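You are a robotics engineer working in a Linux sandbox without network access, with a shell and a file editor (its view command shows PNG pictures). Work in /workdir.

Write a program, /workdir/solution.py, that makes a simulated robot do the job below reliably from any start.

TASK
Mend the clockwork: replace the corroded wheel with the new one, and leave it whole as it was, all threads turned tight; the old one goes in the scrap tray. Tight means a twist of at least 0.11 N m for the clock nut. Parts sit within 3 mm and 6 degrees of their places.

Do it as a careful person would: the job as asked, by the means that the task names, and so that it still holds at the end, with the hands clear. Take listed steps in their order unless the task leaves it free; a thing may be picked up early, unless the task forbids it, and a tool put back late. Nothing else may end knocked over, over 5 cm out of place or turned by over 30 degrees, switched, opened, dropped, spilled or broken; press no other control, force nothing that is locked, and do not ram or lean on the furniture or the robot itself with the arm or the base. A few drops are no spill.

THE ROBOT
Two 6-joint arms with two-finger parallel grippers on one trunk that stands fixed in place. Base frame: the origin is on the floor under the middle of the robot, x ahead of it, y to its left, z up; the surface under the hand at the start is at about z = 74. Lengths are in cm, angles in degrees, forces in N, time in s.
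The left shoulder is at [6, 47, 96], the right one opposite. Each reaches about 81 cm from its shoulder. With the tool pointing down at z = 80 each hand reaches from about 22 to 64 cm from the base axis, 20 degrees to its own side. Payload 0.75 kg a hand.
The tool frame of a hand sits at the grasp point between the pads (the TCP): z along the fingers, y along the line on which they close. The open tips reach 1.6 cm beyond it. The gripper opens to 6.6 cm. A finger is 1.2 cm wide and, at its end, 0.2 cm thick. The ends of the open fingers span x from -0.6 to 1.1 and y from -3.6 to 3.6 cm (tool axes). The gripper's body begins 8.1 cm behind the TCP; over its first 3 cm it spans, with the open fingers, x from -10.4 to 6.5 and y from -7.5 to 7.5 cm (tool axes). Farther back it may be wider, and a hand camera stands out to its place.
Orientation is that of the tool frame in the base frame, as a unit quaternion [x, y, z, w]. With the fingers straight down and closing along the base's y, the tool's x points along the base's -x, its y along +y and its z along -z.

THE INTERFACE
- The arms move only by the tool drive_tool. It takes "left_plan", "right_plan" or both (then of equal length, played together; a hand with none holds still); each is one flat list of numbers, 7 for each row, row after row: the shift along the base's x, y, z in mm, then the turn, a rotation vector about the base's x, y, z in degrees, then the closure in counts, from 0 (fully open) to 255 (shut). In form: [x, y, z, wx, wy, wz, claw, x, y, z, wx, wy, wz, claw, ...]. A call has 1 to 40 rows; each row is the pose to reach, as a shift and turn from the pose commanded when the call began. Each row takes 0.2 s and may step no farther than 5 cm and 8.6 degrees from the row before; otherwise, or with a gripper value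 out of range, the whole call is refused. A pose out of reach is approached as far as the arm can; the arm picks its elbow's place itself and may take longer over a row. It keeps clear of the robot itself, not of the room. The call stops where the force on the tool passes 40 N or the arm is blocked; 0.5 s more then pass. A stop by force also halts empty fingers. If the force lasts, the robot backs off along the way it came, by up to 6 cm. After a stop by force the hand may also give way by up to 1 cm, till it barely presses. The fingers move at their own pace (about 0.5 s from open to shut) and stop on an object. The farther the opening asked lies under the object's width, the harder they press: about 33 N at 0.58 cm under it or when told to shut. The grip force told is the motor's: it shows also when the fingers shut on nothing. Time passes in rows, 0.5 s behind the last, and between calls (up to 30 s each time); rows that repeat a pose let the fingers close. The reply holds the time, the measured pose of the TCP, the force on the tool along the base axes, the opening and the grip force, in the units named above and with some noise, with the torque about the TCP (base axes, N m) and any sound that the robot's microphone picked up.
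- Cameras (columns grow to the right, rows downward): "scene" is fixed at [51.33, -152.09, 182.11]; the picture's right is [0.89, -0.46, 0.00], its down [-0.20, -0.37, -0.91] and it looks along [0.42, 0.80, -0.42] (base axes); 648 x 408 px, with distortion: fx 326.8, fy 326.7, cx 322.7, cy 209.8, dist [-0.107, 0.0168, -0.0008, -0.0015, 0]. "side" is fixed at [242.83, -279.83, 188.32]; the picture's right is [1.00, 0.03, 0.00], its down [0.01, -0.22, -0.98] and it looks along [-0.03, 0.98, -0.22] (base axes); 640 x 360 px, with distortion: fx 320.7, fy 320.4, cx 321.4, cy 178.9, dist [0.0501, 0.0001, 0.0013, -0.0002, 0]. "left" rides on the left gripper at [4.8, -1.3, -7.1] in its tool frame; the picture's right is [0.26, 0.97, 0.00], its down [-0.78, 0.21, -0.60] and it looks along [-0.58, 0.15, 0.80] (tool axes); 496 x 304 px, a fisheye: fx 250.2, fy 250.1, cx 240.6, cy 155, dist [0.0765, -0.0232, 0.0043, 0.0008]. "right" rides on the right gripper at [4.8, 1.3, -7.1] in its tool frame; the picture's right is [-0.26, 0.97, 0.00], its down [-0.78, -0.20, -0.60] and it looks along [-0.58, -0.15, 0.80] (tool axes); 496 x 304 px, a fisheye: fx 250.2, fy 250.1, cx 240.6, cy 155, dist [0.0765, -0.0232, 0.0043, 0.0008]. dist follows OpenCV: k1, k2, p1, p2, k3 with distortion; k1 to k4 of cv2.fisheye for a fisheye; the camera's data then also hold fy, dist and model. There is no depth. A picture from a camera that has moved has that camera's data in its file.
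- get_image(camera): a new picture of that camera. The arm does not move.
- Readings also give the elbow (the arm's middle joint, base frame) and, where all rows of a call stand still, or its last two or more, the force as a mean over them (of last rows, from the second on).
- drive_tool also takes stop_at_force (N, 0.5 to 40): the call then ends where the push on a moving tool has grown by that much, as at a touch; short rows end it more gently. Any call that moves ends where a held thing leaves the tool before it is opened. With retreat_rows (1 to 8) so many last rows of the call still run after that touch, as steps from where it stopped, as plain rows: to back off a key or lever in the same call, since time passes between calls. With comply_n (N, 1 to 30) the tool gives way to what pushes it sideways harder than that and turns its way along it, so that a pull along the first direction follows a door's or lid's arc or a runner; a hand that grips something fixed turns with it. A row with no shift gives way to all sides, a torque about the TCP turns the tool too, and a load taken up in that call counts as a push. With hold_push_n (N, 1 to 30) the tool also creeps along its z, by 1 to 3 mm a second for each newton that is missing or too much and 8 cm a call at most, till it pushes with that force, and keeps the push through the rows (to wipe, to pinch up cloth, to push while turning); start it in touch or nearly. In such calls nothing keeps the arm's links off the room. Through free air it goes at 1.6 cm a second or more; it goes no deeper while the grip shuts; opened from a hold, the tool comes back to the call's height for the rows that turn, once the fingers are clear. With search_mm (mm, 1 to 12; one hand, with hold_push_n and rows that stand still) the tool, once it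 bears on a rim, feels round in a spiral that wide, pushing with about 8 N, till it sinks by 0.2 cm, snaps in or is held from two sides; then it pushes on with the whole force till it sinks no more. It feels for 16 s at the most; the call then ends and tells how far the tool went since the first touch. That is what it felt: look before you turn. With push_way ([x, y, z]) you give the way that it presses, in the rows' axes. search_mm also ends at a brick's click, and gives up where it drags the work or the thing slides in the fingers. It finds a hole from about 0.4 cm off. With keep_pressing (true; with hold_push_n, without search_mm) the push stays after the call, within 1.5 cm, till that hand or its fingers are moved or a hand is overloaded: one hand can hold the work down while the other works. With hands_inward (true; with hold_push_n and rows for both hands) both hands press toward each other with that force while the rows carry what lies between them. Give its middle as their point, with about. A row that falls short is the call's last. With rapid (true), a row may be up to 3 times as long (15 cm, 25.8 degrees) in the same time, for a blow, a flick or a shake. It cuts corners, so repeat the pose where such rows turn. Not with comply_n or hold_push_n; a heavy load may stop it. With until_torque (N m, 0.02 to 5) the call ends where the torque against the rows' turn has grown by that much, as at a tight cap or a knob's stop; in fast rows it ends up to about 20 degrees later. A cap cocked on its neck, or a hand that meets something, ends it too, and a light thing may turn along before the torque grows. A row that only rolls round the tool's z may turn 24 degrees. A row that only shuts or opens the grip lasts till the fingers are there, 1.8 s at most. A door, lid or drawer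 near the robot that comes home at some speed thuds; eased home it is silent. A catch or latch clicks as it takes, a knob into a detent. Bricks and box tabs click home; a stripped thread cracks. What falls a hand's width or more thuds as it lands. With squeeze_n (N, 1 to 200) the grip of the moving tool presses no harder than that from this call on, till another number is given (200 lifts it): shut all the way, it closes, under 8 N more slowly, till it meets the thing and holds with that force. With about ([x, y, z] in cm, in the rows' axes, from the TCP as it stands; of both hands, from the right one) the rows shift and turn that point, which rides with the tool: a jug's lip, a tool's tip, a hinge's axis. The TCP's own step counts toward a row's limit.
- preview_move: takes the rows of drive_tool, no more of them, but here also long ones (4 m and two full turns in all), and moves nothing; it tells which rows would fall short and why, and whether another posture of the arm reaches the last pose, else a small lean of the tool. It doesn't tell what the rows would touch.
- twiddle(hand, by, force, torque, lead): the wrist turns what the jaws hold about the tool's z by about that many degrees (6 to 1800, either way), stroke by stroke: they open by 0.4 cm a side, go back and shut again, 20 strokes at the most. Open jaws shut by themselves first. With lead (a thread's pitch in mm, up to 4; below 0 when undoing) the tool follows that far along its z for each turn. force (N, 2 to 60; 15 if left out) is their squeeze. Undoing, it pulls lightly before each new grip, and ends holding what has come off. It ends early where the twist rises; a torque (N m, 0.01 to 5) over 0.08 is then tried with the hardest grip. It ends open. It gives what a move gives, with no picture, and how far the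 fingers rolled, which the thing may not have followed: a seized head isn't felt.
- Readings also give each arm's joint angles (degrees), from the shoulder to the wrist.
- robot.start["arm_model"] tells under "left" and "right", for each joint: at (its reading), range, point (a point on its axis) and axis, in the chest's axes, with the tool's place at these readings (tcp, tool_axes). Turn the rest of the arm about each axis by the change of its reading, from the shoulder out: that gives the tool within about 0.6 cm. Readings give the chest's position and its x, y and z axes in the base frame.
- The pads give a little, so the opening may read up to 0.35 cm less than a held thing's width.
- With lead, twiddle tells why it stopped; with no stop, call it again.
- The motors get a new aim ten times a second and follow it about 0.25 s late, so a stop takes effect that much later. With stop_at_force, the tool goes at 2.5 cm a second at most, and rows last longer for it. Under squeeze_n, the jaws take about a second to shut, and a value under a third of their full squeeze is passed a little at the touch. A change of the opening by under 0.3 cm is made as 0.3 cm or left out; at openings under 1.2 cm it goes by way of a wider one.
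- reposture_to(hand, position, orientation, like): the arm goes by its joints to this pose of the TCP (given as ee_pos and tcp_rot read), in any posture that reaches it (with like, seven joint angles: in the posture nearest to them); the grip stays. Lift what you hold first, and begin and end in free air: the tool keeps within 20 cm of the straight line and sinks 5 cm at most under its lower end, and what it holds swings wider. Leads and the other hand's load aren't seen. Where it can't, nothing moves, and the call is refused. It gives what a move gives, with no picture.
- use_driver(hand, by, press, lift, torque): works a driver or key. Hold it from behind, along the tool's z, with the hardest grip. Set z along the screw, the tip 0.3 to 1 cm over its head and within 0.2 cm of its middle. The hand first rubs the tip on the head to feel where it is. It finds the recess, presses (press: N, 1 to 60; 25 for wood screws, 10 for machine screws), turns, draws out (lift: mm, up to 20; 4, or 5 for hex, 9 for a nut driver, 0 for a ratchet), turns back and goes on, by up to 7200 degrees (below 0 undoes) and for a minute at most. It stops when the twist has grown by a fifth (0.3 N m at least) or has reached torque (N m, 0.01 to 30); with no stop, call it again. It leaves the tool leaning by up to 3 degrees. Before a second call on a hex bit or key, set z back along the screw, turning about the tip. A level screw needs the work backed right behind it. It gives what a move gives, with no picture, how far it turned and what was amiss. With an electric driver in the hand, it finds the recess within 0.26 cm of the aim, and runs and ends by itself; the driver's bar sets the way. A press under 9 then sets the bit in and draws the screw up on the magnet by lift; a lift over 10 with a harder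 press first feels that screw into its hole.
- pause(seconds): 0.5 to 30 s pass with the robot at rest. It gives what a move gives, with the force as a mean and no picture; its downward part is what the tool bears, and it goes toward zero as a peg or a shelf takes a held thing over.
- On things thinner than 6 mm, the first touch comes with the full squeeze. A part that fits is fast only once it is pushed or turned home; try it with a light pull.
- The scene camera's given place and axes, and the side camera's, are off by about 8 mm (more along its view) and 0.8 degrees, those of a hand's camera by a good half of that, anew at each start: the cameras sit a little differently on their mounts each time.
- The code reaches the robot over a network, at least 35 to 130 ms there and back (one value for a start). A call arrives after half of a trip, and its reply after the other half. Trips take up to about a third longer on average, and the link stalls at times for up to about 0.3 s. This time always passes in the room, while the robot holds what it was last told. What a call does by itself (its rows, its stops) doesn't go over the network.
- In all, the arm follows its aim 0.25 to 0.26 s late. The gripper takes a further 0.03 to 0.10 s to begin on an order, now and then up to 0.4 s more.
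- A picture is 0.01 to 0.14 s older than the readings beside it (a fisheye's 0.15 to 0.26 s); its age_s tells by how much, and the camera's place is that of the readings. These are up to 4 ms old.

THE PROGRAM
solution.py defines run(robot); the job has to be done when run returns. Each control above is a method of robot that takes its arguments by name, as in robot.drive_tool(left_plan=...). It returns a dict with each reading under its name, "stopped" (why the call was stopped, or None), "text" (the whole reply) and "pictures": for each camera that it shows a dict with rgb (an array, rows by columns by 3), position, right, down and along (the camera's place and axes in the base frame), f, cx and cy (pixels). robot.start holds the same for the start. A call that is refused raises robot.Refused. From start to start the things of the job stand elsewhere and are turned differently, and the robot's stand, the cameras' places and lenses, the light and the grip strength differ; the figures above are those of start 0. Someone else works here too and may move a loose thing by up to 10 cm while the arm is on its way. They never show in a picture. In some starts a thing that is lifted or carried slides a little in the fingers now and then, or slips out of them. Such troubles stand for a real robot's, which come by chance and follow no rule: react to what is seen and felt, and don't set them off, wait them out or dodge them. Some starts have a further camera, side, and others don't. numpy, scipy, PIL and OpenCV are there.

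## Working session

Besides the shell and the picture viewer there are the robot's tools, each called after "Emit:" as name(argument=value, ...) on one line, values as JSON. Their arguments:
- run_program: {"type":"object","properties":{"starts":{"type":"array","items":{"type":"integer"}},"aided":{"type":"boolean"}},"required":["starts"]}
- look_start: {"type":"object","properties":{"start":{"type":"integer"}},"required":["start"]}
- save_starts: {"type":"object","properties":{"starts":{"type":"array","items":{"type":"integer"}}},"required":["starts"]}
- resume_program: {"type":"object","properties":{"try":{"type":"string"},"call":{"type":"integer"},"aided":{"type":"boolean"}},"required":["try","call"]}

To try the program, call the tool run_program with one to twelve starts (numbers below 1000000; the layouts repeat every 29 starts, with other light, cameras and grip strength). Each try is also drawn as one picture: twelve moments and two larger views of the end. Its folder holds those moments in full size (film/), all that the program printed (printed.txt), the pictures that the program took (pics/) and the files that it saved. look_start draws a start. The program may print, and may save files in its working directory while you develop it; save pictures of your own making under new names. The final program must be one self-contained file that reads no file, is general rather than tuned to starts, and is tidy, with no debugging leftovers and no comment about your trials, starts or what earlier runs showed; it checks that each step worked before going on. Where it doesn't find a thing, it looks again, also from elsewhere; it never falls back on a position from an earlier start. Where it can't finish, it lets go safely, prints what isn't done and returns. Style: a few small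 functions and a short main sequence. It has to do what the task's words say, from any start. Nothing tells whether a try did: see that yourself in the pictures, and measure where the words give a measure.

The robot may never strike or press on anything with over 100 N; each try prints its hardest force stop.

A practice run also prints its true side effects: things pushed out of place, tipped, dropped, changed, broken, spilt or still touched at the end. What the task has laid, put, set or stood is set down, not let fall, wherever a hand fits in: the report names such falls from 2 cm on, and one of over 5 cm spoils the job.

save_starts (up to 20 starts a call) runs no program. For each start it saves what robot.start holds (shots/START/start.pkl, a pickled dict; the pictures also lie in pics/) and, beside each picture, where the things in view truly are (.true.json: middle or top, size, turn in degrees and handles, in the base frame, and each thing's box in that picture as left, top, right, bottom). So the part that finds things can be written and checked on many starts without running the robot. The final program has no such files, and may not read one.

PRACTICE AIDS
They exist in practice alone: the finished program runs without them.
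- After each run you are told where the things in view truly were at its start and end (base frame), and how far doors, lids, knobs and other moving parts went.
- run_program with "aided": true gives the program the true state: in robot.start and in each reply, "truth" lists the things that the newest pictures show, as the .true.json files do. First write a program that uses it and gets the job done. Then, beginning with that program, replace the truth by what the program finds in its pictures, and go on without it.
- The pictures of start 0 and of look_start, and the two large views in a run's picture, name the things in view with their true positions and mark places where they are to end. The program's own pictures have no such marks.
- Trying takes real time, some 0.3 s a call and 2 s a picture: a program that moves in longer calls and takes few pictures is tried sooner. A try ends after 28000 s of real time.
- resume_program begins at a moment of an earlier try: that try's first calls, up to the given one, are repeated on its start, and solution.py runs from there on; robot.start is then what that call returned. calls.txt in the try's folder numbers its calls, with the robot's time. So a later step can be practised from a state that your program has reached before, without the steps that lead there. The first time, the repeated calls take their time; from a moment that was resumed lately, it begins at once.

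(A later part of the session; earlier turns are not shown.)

View /workdir/v/m1.png

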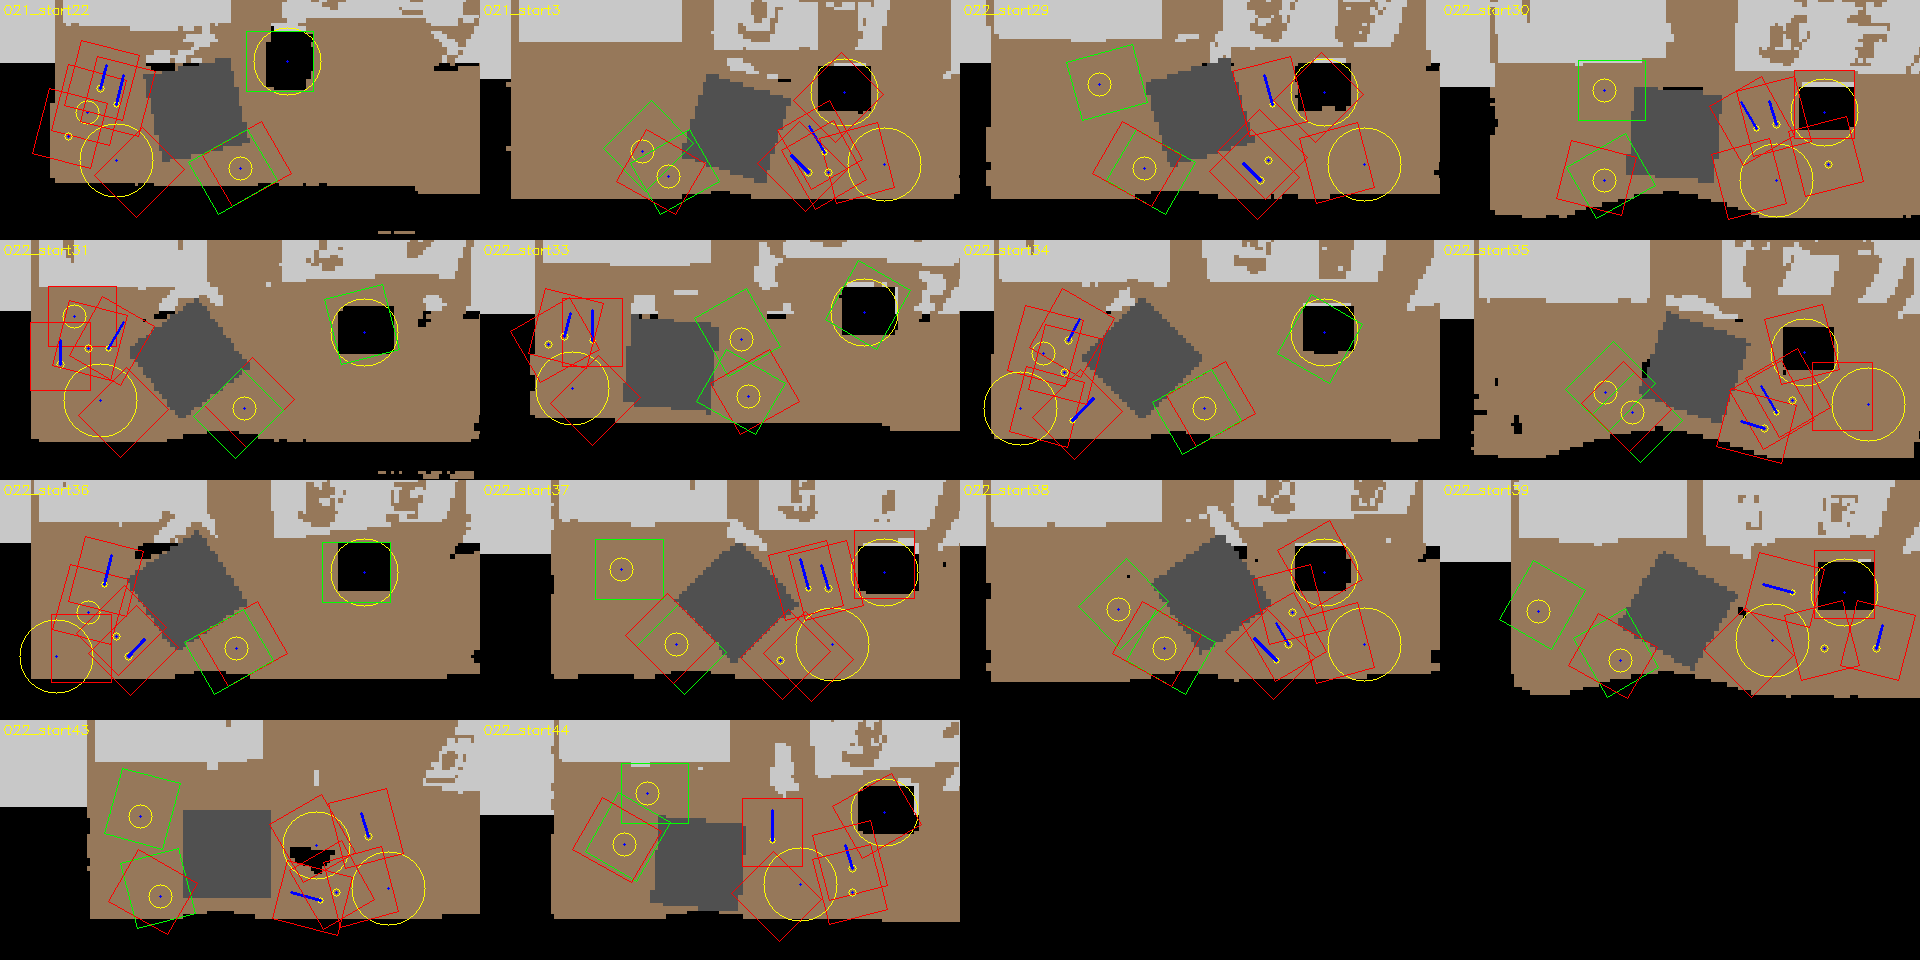

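```bash
cd /workdir && cat build.sh && wc -l src/*.py && cat src/a_geometry.py src/b_shapes.py
```

```text
#!/bin/sh
cd /workdir; python3 - <<'P'
import glob
open('job.py','w').write('\n\n'.join(open(f).read() for f in sorted(glob.glob('src/*.py'))))
P
   75 src/a_geometry.py
  104 src/b_shapes.py
  112 src/c_vision.py
  247 src/d_arm.py
   93 src/e_table.py
  105 src/f_bench.py
  736 total
"""Mends the clockwork: strips the clock's front, swaps the corroded wheel and builds it all up again.

Poses are 4 x 4 matrices in cm and degrees. The clock's frame lies on the table under its middle, with x
toward twelve o'clock; a part's frame lies at its foot, with x toward twelve as well.
"""
from dataclasses import dataclass

import cv2
import numpy as np
from numpy.linalg import inv, norm
from scipy.ndimage import distance_transform_edt, gaussian_filter1d, map_coordinates
from scipy.optimize import least_squares
from scipy.spatial.transform import Rotation

TABLE = 74.0        # height of the table
CARRY = 93.5        # height of the TCP at which any part clears the clock
TIPS = 1.6          # how far the fingertips reach beyond the TCP


class Trouble(Exception):
    """A step did not work."""


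class Lost(Trouble):
    """A part has left the fingers."""


# ---------------------------------------------------------------- geometry

def frame(rotation, position):
    pose = np.eye(4)
    pose[:3, :3], pose[:3, 3] = rotation, position
    return pose


def shift(x=0.0, y=0.0, z=0.0):
    return frame(np.eye(3), (x, y, z))


def turn(x=0.0, y=0.0, z=0.0):
    return frame(cv2.Rodrigues(np.radians([x, y, z]))[0], 0)


def apply(pose, points):
    return np.asarray(points, float) @ pose[:3, :3].T + pose[:3, 3]


def twist(start, end):
    """The shift and the rotation vector, in base axes, that lead from one pose to another."""
    rotation = Rotation.from_matrix(end[:3, :3] @ start[:3, :3].T)
    return np.r_[end[:3, 3] - start[:3, 3], rotation.as_rotvec(degrees=True)]


def bearing(vector):
    return np.degrees(np.arctan2(vector[1], vector[0]))


def heading(pose):
    return bearing(pose[:, 0])


def wrap(angle):
    return (angle + 180) % 360 - 180


def polar(radius, angle, z=0.0):
    return np.array([radius * np.cos(np.radians(angle)), radius * np.sin(np.radians(angle)), z])


def flat(position, yaw=0.0):
    """A pose that stands level on the table."""
    return shift(position[0], position[1], TABLE) @ turn(z=yaw)


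DOWN = turn(y=180)  # the tool pointing down, its camera looking ahead along x
# ---------------------------------------------------------------- what things look like
# An outline has one row for each piece of edge: its middle, its run, the colour that is stronger on its
# left, and how much lower it shows when its outer side faces the camera (nan: it does not show then).

LIGHT, WHITE, COOL = np.ones(3) / 3, np.array([0, 0, 1.0]), np.array([-1.0, 0, 1])
BRASS, GREEN = np.array([0, 1, -1.15]), np.array([-1.0, 1, 0])


def chain(corners, colour, drop=0.0):
    corners = np.asarray(corners, float)
    runs = np.diff(corners, axis=0)
    return np.c_[corners[:-1] + runs / 2, runs, np.tile([*colour, drop], (len(runs), 1))]


def line(start, end, colour, count, drop=0.0):
    return chain(np.linspace(start, end, count + 1), colour, drop)


def ring(radius, z, colour, count, drop=0.0, centre=(0, 0, 0), arc=(0, 360)):
    radius /= np.cos(np.radians(arc[1] - arc[0]) / count / 2)
    return chain([polar(radius, angle, z) + centre for angle in np.linspace(*arc, count + 1)], colour, drop)


def box(x, y, z, colour, count, drop=0.0):
    corners = [(x, -y, z), (x, y, z), (-x, y, z), (-x, -y, z), (x, -y, z)]
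    return np.vstack([line(a, b, colour, count, drop) for a, b in zip(corners, corners[1:])])


def moved(outline, pose):
    return np.c_[apply(pose, outline[:, :3]), outline[:, 3:6] @ pose[:3, :3].T, outline[:, 6:]]


def bar(start, end, z, count, angle=0.0):
    """Both sides of a dark bar along a radius; start and end are (radius, half width)."""
    (r0, w0), (r1, w1) = start, end
    sides = line((r0, -w0, z), (r1, -w1, z), -LIGHT, count), line((r1, w1, z), (r0, w0, z), -LIGHT, count)
    return moved(np.vstack(sides), turn(z=angle))


def dial_marks():
    """The flanks of the numerals and the three eyes: what tells how the dial is turned."""
    marks = []
    for hour, numeral in enumerate('XII I II III IIII V VI VII VIII IX X XI'.split()):
        half = sum(0.14 if letter == 'I' else 0.35 for letter in numeral) - 0.06
        flanks = bar((5.6, half), (6.9, half), 0.9, 3, -30 * hour)
        marks.append(flanks[np.repeat([numeral[-1] == 'I', numeral[0] == 'I'], 3)])
    for angle in (0, 125, 235):
        marks.append(ring(0.74, 0.75, BRASS, 10, 0.75, polar(8.6, angle), (angle - 100, angle + 100)))
    return np.vstack(marks)


def finger_edges(width, side):
    """The edges of the two fingers, in the tool's frame; the near finger hides its own when nearly shut."""
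    edges = []
    for sign in (1, -1):
        tip = np.array([-0.324, sign * (width / 2 + 0.004), TIPS])
        back = tip + (0.983, sign * 0.183, 0)
        front = np.array([-2.19, sign * 0.604, -6])
        flank = np.array([0.78, sign * 1.78, -4])
        runs = [(back + flank, back + 0.03 * flank, 24)]
        if sign == side or width > 3.2:
            runs += [(tip + 0.03 * front, tip + front, 30), (tip + (0.7, 0, 0), tip + (0.19, 0, 0), 8)]
        edges += [line(*(a, b)[::sign], -LIGHT, count) for a, b, count in runs]
    return np.vstack(edges)


def finger_hull(width, sign):
    slices = ((1.6, -0.35, 0.66, 0, 0.2), (-3, -2, 1.6, 0.46, 2.25), (-4.6, -2.6, 2.4, 0.6, 3), (-6.3, -2, 2.6, 0.7, 3.4))
    return [(x, sign * (width / 2 + y), z) for z, x0, x1, y0, y1 in slices for x in (x0, x1) for y in (y0, y1)]


@dataclass(eq=False)
class Part:
    name: str
    outline: np.ndarray
    radius: float
    height: float
    seat: tuple = None          # its foot on the clock
    entry: float = 0.0          # how far over the seat it meets its post
    tips: float = 0.0           # how far over its foot the fingertips hold it
    width: float = 0.0          # its width in the grip
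    marks: np.ndarray = None    # the outline that tells how it is turned
    blade: float = 0.0          # the length of a clock hand


def small_wheel(name, colour):
    outline = np.vstack([ring(3.08, 0.3, colour, 40, 0.3), ring(0.24, 1.7, -LIGHT, 10)])
    return Part(name, outline, 3.1, 1.7, (-2.97, 2.97, 6.8), 1.9, 0.75, 1.5)


NEW_WHEEL, OLD_WHEEL = small_wheel('new wheel', BRASS), small_wheel('corroded wheel', GREEN)
HOUR_WHEEL = Part('hour wheel', np.vstack([ring(3.3, 0.4, BRASS, 40, 0.4), ring(0.42, 3.6, -LIGHT, 10)]),
                  3.3, 3.6, (0, 0, 7.5), 6.1, 1.9, 1.45)
DIAL = Part('dial ring', np.vstack([ring(7.75, 0.9, WHITE, 90), ring(5.1, 0.9, -WHITE, 60)]),
            9.3, 0.9, (0, 0, 8.8), 1.3, 0.2, 3.13, dial_marks())
HOUR_HAND = Part('hour hand', np.vstack([ring(1.03, 1, BRASS, 28, 0.95), ring(0.63, 1, -LIGHT, 14)]),
                 1.05, 1, (0, 0, 10.2), 3.4, 0.35, 2.0, bar((1.4, 0.175), (3.6, 0.175), 0.17, 6), 5.8)
MINUTE_HAND = Part('minute hand', np.vstack([ring(0.845, 1, BRASS, 28, 1), box(0.28, 0.28, 1, -LIGHT, 2)]),
                   0.85, 1, (0, 0, 11.3), 2.3, 0.35, 1.66, bar((1.3, 0.2), (6.3, 0.14), 0.17, 10), 7.5)
NUT = Part('clock nut', np.vstack([ring(1.05, 1.5, BRASS, 28, 1.2), ring(0.25, 1.5, -LIGHT, 10)]),
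           1.05, 1.5, (0, 0, 12.8), 0.8, 0.45, 2.05)
TRAY = Part('scrap tray', box(6.5, 5.5, 2.4, COOL, 6, 2.4), 8.5, 2.4)
PLATE = np.vstack([box(9.62, 9.62, 6.48, COOL, 30)]
                  + [ring(0.375, 6.65, LIGHT, 10, centre=polar(11.77, angle)) for angle in range(45, 360, 90)])
```

```bash
cd /workdir && cat src/c_vision.py src/d_arm.py
```

```text
# ---------------------------------------------------------------- seeing

class View:
    """A picture from a hand's camera, with the place it was taken from."""

    def __init__(self, picture, tool, mount):
        self.lens, self.tool, self.eye = picture, tool, tool @ mount
        self.rgb = picture['rgb'].astype(np.float32)
        self.hidden = np.pad(np.zeros(np.subtract(self.rgb.shape[:2], 6), np.uint8), 3, constant_values=1)

    def pixels(self, points):
        x, y, z = np.moveaxis(apply(inv(self.eye), points), -1, 0)
        radius = np.hypot(x, y) + 1e-9
        angle = np.minimum(np.arctan2(radius, z), 1.4)
        scale = angle * np.polyval([*self.lens['dist'][::-1], 1], angle * angle) / radius
        u, v = self.lens['cx'] + self.lens['f'] * scale * x, self.lens['cy'] + self.lens['fy'] * scale * y
        return np.nan_to_num(np.stack([u, v], -1), nan=-99.0)

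    def hide(self, points):
        """Leave out what lies behind the hull of these points."""
        hull = cv2.convexHull(self.pixels(points).round().astype(np.int32))
        cv2.fillConvexPoly(self.hidden, hull, 1)
        cv2.polylines(self.hidden, [hull], True, 1, 4)

    def shows(self, pixels):
        u, v = np.moveaxis(np.clip(pixels.round().astype(int), 0, np.subtract(self.hidden.shape[::-1], 1)), -1, 0)
        return self.hidden[v, u] == 0

    def colours(self, pixels):
        return cv2.remap(self.rgb, pixels.astype(np.float32), None, cv2.INTER_LINEAR, borderMode=cv2.BORDER_REPLICATE)

    def trace(self, outline, pose, shifts=0.0):
        """Where an outline's points show from here, and their runs in the picture."""
        placed = moved(outline, pose)
        points, runs = placed[:, :3] + shifts, placed[:, 3:6]
        facing = (np.cross(runs, pose[:3, 2]) * (self.eye[:3, 3] - points)).sum(-1) > 0
        points = points - np.where(facing, outline[:, 9], 0)[..., None] * pose[:3, 2]
        pixels = self.pixels(points)
        return points, pixels, (self.pixels(points + 0.1 * runs) - pixels) * 10

    def edges(self, pixels, runs, colour, reach):
        """For each piece of outline its normal, the distance to the best edge, and whether there is one."""
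        normals = runs[:, ::-1] * (-1, 1) / (norm(runs, axis=1, keepdims=True) + 1e-9)
        steps = np.arange(-reach - 2, reach + 2.1, 0.5)
        across = pixels[:, None] + steps[:, None] * normals[:, None]
        profile = np.mean([self.colours(across + part * runs[:, None]) for part in np.linspace(-0.4, 0.4, 5)], 0)
        slope = -2 * gaussian_filter1d((profile * colour[:, None]).sum(-1), 1.4, order=1)
        before, middle, after = slope[:, :-2], slope[:, 1:-1], slope[:, 2:]
        steps = steps[1:-1]
        peaks = (middle >= before) & (middle > after) & (middle > 2.5) & (abs(steps) <= reach)
        best = np.arange(len(pixels)), (peaks * middle * np.exp(-0.5 * (steps / reach) ** 2)).argmax(1)
        fine = 0.25 * (before - after)[best] / np.minimum((before - 2 * middle + after)[best], -1e-6)
        return normals, steps[best[1]] + fine, peaks[best]


def search(view, outline, pose, span, step, yaws=(0,), allowed=None):
    """The best place for an outline within span of a pose, and how well it matches there (1: fully)."""
    grid = np.arange(-span, span + step / 2, step)
    shifts = np.stack(np.meshgrid(grid, grid, 0.0), -1).reshape(-1, 1, 3)
    if allowed:
        shifts = shifts[allowed(pose[:3, 3] + shifts[:, 0])]
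    best, best_score = pose, 0.0
    for yaw in yaws if len(shifts) else ():
        _, pixels, runs = view.trace(outline, pose @ turn(z=yaw), shifts)
        gap = runs[..., ::-1] * (-step, step) / norm(outline[:, 3:6], axis=1, keepdims=True)
        left, right = view.colours(pixels - gap), view.colours(pixels + gap)
        contrast = ((left - right) * outline[:, 6:9]).sum(-1) / ((left + right).mean(-1) / 2 + 20)
        shown = view.shows(pixels - gap) & view.shows(pixels + gap)
        scores = (np.clip(contrast / 0.15, -1, 1) * shown).sum(1) / np.maximum(shown.sum(1), 0.6 * len(outline))
        if scores.max() > best_score:
            best, best_score = shift(*shifts[scores.argmax(), 0]) @ pose @ turn(z=yaw), scores.max()
    return best, best_score


def fit(sights, pose, about, doubt, reaches=(8, 5, 3, 2, 2)):
    """Move a pose till its outlines lie on edges; gives it with the share of the outline that does.

    sights are pairs of a view and an outline. doubt tells how far the pose may be off, in cm along and
    degrees round the axes of the frame `about`.
    """
    def posed(change):
        return about @ shift(*change[:3]) @ turn(*change[3:]) @ inv(about) @ pose

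    change, stiffness = np.zeros(6), 1 / np.asarray(doubt, float)
    for reach in reaches:
        rows, shown = [], 0
        for view, outline in sights:
            points, pixels, runs = view.trace(outline, posed(change))
            normals, offsets, found = view.edges(pixels, runs, outline[:, 6:9], reach)
            local = apply(inv(posed(change)), points)
            slopes = [((view.pixels(apply(posed(change + d), local)) - pixels) * normals).sum(1) / 1e-3
                      for d in 1e-3 * np.eye(6)]
            rows.append(np.column_stack([*slopes, offsets])[found & view.shows(pixels)])
            shown += max(view.shows(pixels).sum(), len(outline) / 6)
        rows, step = np.vstack(rows), np.zeros(6)
        for _ in range(6):
            weights = 1 / np.hypot(1, (rows[:, 6] - rows[:, :6] @ step) / max(0.4, reach / 5))
            system = np.vstack([rows * weights[:, None], np.c_[np.diag(stiffness), -stiffness * change]])
            step = np.linalg.lstsq(system[:, :6], system[:, 6], rcond=None)[0]
        change += step
    return posed(change), (abs(rows[:, 6] - rows[:, :6] @ step) < 1).sum() / shown


def settle(view, part, pose, about, doubt, yaws, reaches=(6, 4, 3, 2, 2)):
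    """Fit a part's outline, then find its turn among yaws by its marks and fit both."""
    fitted, share = fit([(view, part.outline)], pose, about, doubt, reaches)
    if part.marks is None:
        return fitted, share
    turned, score = search(view, part.marks, fitted, 0, 0.13, yaws)
    if score < 0.4:
        return fitted, 0.0
    return fit([(view, np.vstack([part.outline, part.marks]))], turned, about, doubt, (3, 2, 2))
# ---------------------------------------------------------------- moving

JOINTS = [0, 1, 3, 4, 5, 6]                             # the real joints among the seven readings
PLAY = np.array([0.31, 0.8, 0.41, 0.2, 0.2, 0.35])      # how far each joint trails its command, degrees
SPAN = 60.0                                             # usable distance from shoulder to wrist
WRIST = 20.0                                            # from the wrist to the TCP
ROLL = 165.0                                            # usable roll to either side
CUBE = np.mgrid[-1:1:15j, -1:1:15j, -1:1:15j].reshape(3, -1).T


def grip_point(part):
    """Where the TCP holds a part, in the part's frame: the dial is taken by its ring at six o'clock."""
    return np.array([-6.42 if part is DIAL else 0, 0, part.tips + TIPS])


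class Arm:
    """One arm, with its measured joint offsets and camera mount, and the play in its joints."""

    def __init__(self, robot, name):
        self.robot, self.name, self.reply = robot, name, robot.start
        self.side = 1 if name == 'left' else -1
        model, chest = robot.start['arm_model'][name], np.array(robot.start['chest position'])
        self.rest, self.pivots, self.axes = (np.array(model[key], float)[JOINTS] for key in ('at', 'point', 'axis'))
        self.pivots += chest
        self.shoulder = self.pivots[1]
        self.tool = frame(Rotation.from_matrix(np.transpose(model['tool_axes'])).as_matrix(), model['tcp'] + chest)
        right, along = (0.256 * self.side, 0.9667, 0), (-0.577, 0.1525 * self.side, 0.8024)
        axes = Rotation.from_matrix(np.transpose([right, np.cross(along, right), along]))
        self.mount = frame(axes.as_matrix(), (4.75, -1.3 * self.side, -7.1))
        self.offsets, self.slack = np.zeros(6), np.zeros(6)
        self.aim, self.claw = DOWN, 0           # the commanded orientation and closure
        self.load, self.held = None, None       # the part in the fingers, and its pose in the tool's frame

    def read(self, key):
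        return self.reply[f'{self.name}_{key}']

    def angles(self):
        return np.array(self.read('joint angles'), float)[JOINTS]

    def reading(self):
        return frame(Rotation.from_quat(self.read('tcp_rot')).as_matrix(), self.read('ee_pos'))

    def kinematics(self, angles, point=(0, 0, 0)):
        """The tool's pose at these angles, and how a point of the tool moves for a degree of each joint."""
        pose, pivots, axes = np.eye(4), [], []
        for pivot, axis, angle in zip(self.pivots, self.axes, angles - self.rest):
            pivots.append(apply(pose, pivot))
            axes.append(pose[:3, :3] @ axis)
            pose = pose @ shift(*pivot) @ turn(*axis * angle) @ shift(*-pivot)
        pose = pose @ self.tool
        return pose, np.hstack([np.radians(np.cross(axes, apply(pose, point) - pivots)), axes]).T

    def solve(self, goal, angles):
        weights = np.array([1, 1, 1, 0.2, 0.2, 0.2])
        for _ in range(30):
            pose, slopes = self.kinematics(angles)
            system = np.vstack([slopes * weights[:, None], 0.003 * np.eye(6)])
            step = np.linalg.lstsq(system, np.r_[twist(pose, goal) * weights, np.zeros(6)], rcond=None)[0]
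            angles = angles + step / max(1, abs(step).max() / 15)
            if abs(step).max() < 0.005:
                break
        return angles

    def corrected(self, angles, reading, offsets):
        return self.kinematics(angles + offsets)[0] @ inv(self.kinematics(angles)[0]) @ reading

    def pose(self):
        return self.corrected(self.angles(), self.reading(), self.offsets)

    def outward(self, position):
        """The direction from the shoulder to a place."""
        return bearing(np.subtract(position[:2], self.shoulder[:2]))

    def lean(self, positions):
        """How far an upright tool has to lean to reach these places."""
        far = norm(positions[..., :2] - self.shoulder[:2], axis=-1)[..., None]
        high = positions[..., 2:] - self.shoulder[2]
        leans = np.radians(np.arange(0, 45, 0.25))
        beyond = np.hypot(far - WRIST * np.sin(leans), high + WRIST * np.cos(leans)) > SPAN
        return 0.25 * beyond.sum(-1)

    def grasp(self, part):
        """The tool's pose in a part's frame; the dial lies on the side that the camera sees better."""
        return shift(*grip_point(part)) @ turn(z=-90 * self.side * (part is DIAL)) @ DOWN

    def reachable(self, goal, point=(0, 0, 0)):
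        """The goal, leaning about a point of the tool as far as the arm's length asks."""
        pivot = apply(goal, point)
        axis = polar(0.25, self.outward(pivot) - 90)
        for _ in range(160):
            if norm(apply(goal, (0, 0, -WRIST)) - self.shoulder) <= SPAN:
                break
            goal = shift(*pivot) @ turn(*axis) @ shift(*-pivot) @ goal
        return goal

    def drive(self, rows, **options):
        """Play rows of shift (cm) and turn; tells whether they ran to their end."""
        before = self.angles()
        plan = [float(value) for row in rows for value in (*10 * np.array(row[:3]), *row[3:], self.claw)]
        self.reply = self.robot.drive_tool(**{f'{self.name}_plan': plan}, **options)
        self.aim = turn(*rows[-1][3:]) @ self.aim
        if self.reply['stopped'] or norm(twist(self.aim, self.reading())[3:]) > 5:
            self.aim = self.reading()
        went = self.angles() - before
        self.slack = np.where(abs(went) > 0.25, np.sign(went) * PLAY, self.slack)
        if self.load and self.read('gripper_width') < self.load.width - 0.6:
            part, self.load = self.load, None
            raise Lost(f'the {part.name} slipped out of the fingers')
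        return not self.reply['stopped']

    def move(self, goal, pace=3.5):
        """Go straight to a pose, leading each joint by its play."""
        start = self.solve(self.reading(), self.angles())
        true = start + self.offsets
        seed = true + np.eye(6)[5] * -wrap(heading(goal) - heading(self.pose()))
        end = self.solve(self.kinematics(true)[0] @ inv(self.pose()) @ goal, seed) - self.offsets
        end[5] = np.clip(wrap(end[5]), -ROLL, ROLL)
        way = np.where(abs(end - start) > (0.05, 0.1, 0.1, 0.2, 0.1, 0.15), end - start, 0)
        lead = np.where(way != 0, np.sign(way) * PLAY, self.slack)
        first, last = self.kinematics(start)[0], self.kinematics(start + way)[0]
        count = int(max(norm(twist(first, last)[:3]) / pace, abs(way[0] - way[5]) / 6, abs(way[1:5]).max() / 6)) + 1
        path = [self.kinematics(start + self.slack)[0]]
        for part in np.linspace(0, 1, count + 1)[1:]:
            bow = (first + part * (last - first) - self.kinematics(start + part * way)[0])[:3, 3]
            path.append(shift(*bow) @ self.kinematics(start + lead + part * way)[0])
        path.append(path[-1])
        for begin in range(0, count + 1, 24):
            if not self.drive([twist(path[begin], pose) for pose in path[begin + 1:begin + 25]]):
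                return False
        went = self.solve(self.reading(), self.angles()) - start
        self.slack = np.where(abs(went) > 0.08, np.sign(went) * PLAY, np.clip(lead + way - went, -PLAY, PLAY))
        return True

    def nudge(self, error, point, rolling):
        """One small step: the shift that, through the joints' play, best takes out the error at a point."""
        before = self.angles()
        joints = inv(self.kinematics(before + self.slack)[1])[:, :3]
        slopes = self.kinematics(before + self.offsets, point)[1]
        weights, best = np.array([1, 1, 0.4, 0.02, 0.02, 0.01]), error[:3]
        for spread in (1, 0.25, 0.06):
            shifts = best + spread * CUBE
            leads = self.slack + shifts @ joints.T
            ways = leads - np.clip(leads, -PLAY, PLAY)
            if rolling:
                ways[:, 5] = ways[:, 0] - error[5]
            costs = (((ways @ slopes.T - error) * weights) ** 2).sum(1) + 0.002 * ((shifts - error[:3]) ** 2).sum(1)
            best, lead, way = (values[costs.argmin()] for values in (shifts, leads, ways))
        roll = way[5] + np.sign(way[5]) * PLAY[5] - lead[5] if rolling and abs(way[5]) > 0.08 else 0
        lead[5] += roll
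        self.drive([np.r_[best, roll * self.aim[:3, 2]]])
        went = self.angles() - before
        self.slack = np.where(abs(went) > 0.05, np.sign(went) * PLAY, np.clip(lead, -PLAY, PLAY))

    def servo(self, goal, near=0.06, level=0.12, point=(0, 0, 0), turned=None):
        """Close in on a pose till a point of the tool is near it and level with it, and turned like it."""
        goal = self.reachable(goal, point)
        for attempt in range(15):
            error = twist(self.pose() @ shift(*point), goal @ shift(*point))
            askew = norm(error[3:]) > (1.8 if attempt < 5 else 4)
            if norm(error[:2]) < near and abs(error[2]) < level and abs(error[5]) < (turned or 9) and not askew:
                return True
            if askew and attempt < 8 or norm(error[:3]) > 1.5:
                self.move(goal)
            else:
                self.nudge(error, point, bool(turned))
        return norm(error[:3]) < 3 * max(near, level)

    def slide(self, goal, point=(0, 0, 0), free=0.0, lag=0.5, step=0.25):
        """Go straight up or down to a goal, unless held back; gives the way that is left.

        The tool keeps over the goal for the first `free` cm, and from there on lets the work guide it.
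        """
        start, behind = apply(self.pose(), point), 0.0
        way = apply(goal, point) - start
        sense, gone = np.sign(way[2]), 0.0
        while abs(way[2]) - gone > 0.04 and behind < lag:
            error = twist(self.pose() @ shift(*point), goal @ shift(*point)) * (gone < free)
            error[2] = sense * min(step, abs(way[2]) - gone + 0.04)
            self.nudge(error, point, False)
            before, gone = gone, sense * (apply(self.pose(), point) - start)[2]
            behind = max(0.0, 0.9 * behind + abs(error[2]) - (gone - before))
            if behind < 0.1 and gone - before < 0.02:
                behind += 0.05
        return abs(way[2]) - gone

    def roll(self, angle, rise=0.0, rate=20, **options):
        """Turn about the tool's own axis, clockwise as seen from above."""
        count = int(abs(angle) / rate) + 1
        way = np.r_[0, 0, rise, angle * self.aim[:3, 2]]
        return self.drive([way * min(1, k / count) for k in range(1, count + 2)], **options)

    def grip(self, width, rows=3):
        self.claw = round(np.interp(width, (0, 1, 1.9, 3.5, 5, 6.6), (255, 220, 180, 120, 60, 0)))
        self.drive([np.zeros(6)] * rows)
        return self.read('gripper_width')

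    def picture(self):
        return self.robot.get_image(camera=self.name)['pictures'][self.name]

    def look(self):
        view = View(self.picture(), self.pose(), self.mount)
        for sign in (1, -1):
            view.hide(apply(view.tool, finger_hull(self.read('gripper_width'), sign)))
        return view

    def grab(self, part, pose):
        """Shut the fingers on a part that is at this pose; tells whether they hold it."""
        held = inv(self.pose()) @ pose
        if abs(self.grip(0) - part.width) > 0.4:
            return False
        self.load, self.held = part, shift(y=-apply(held, grip_point(part))[1]) @ held
        return True

    def release(self, part):
        self.load = None
        self.grip(part.width + 1.6)

    def see_load(self, view):
        """Measure how the part sits in the fingers, then leave it out of the view."""
        part, pose = self.load, view.tool @ self.held
        pads = view.tool @ shift(z=1)
        if part is DIAL:
            pose, share = settle(view, part, pose, pads, (0.5, 0.2, 0.4, 5, 3, 4), np.arange(-12, 12, 0.5),
                                 (16, 12, 8, 5, 3, 2))
        else:
            pose, _ = search(view, part.outline, pose, 0.72, 0.08, allowed=lambda places: abs(
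                apply(inv(view.tool), places)[:, 1] - self.held[1, 3]) < 0.12)
            pose, share = settle(view, part, pose, pads, (0.4, 0.06, 0.2, 1, 3, 3), np.arange(-15, 15, 0.5))
        if share > 0.5:
            self.held = inv(view.tool) @ pose
        rim = [polar(part.radius, angle, z) for angle in range(0, 360, 20) for z in (0, min(part.height, 1.5))]
        view.hide(apply(view.tool @ self.held, rim))
        return share > 0.5

    def measure_mount(self):
        """Find how the camera sits from its view of the fingers at three openings."""
        sights = []
        for width in (1.5, 3.5, 6.6):
            edges = finger_edges(self.grip(width, 4), self.side)
            sights.append((View(self.picture(), DOWN, self.mount), edges))
        guesses = [search(*sights[-1], shift(z=z) @ DOWN, 1.2, 0.1)[0] for z in np.arange(-1, 1.1, 0.4)]
        fits = [fit(sights, guess, DOWN @ self.mount, (1, 1, 1, 1.5, 1.5, 1.5), (10, 7, 5, 3, 2, 2))
                for guess in guesses]
        tool, share = max(fits, key=lambda result: result[1])
        if share > 0.55:
            self.mount = inv(tool) @ DOWN @ self.mount
        return share > 0.55
```

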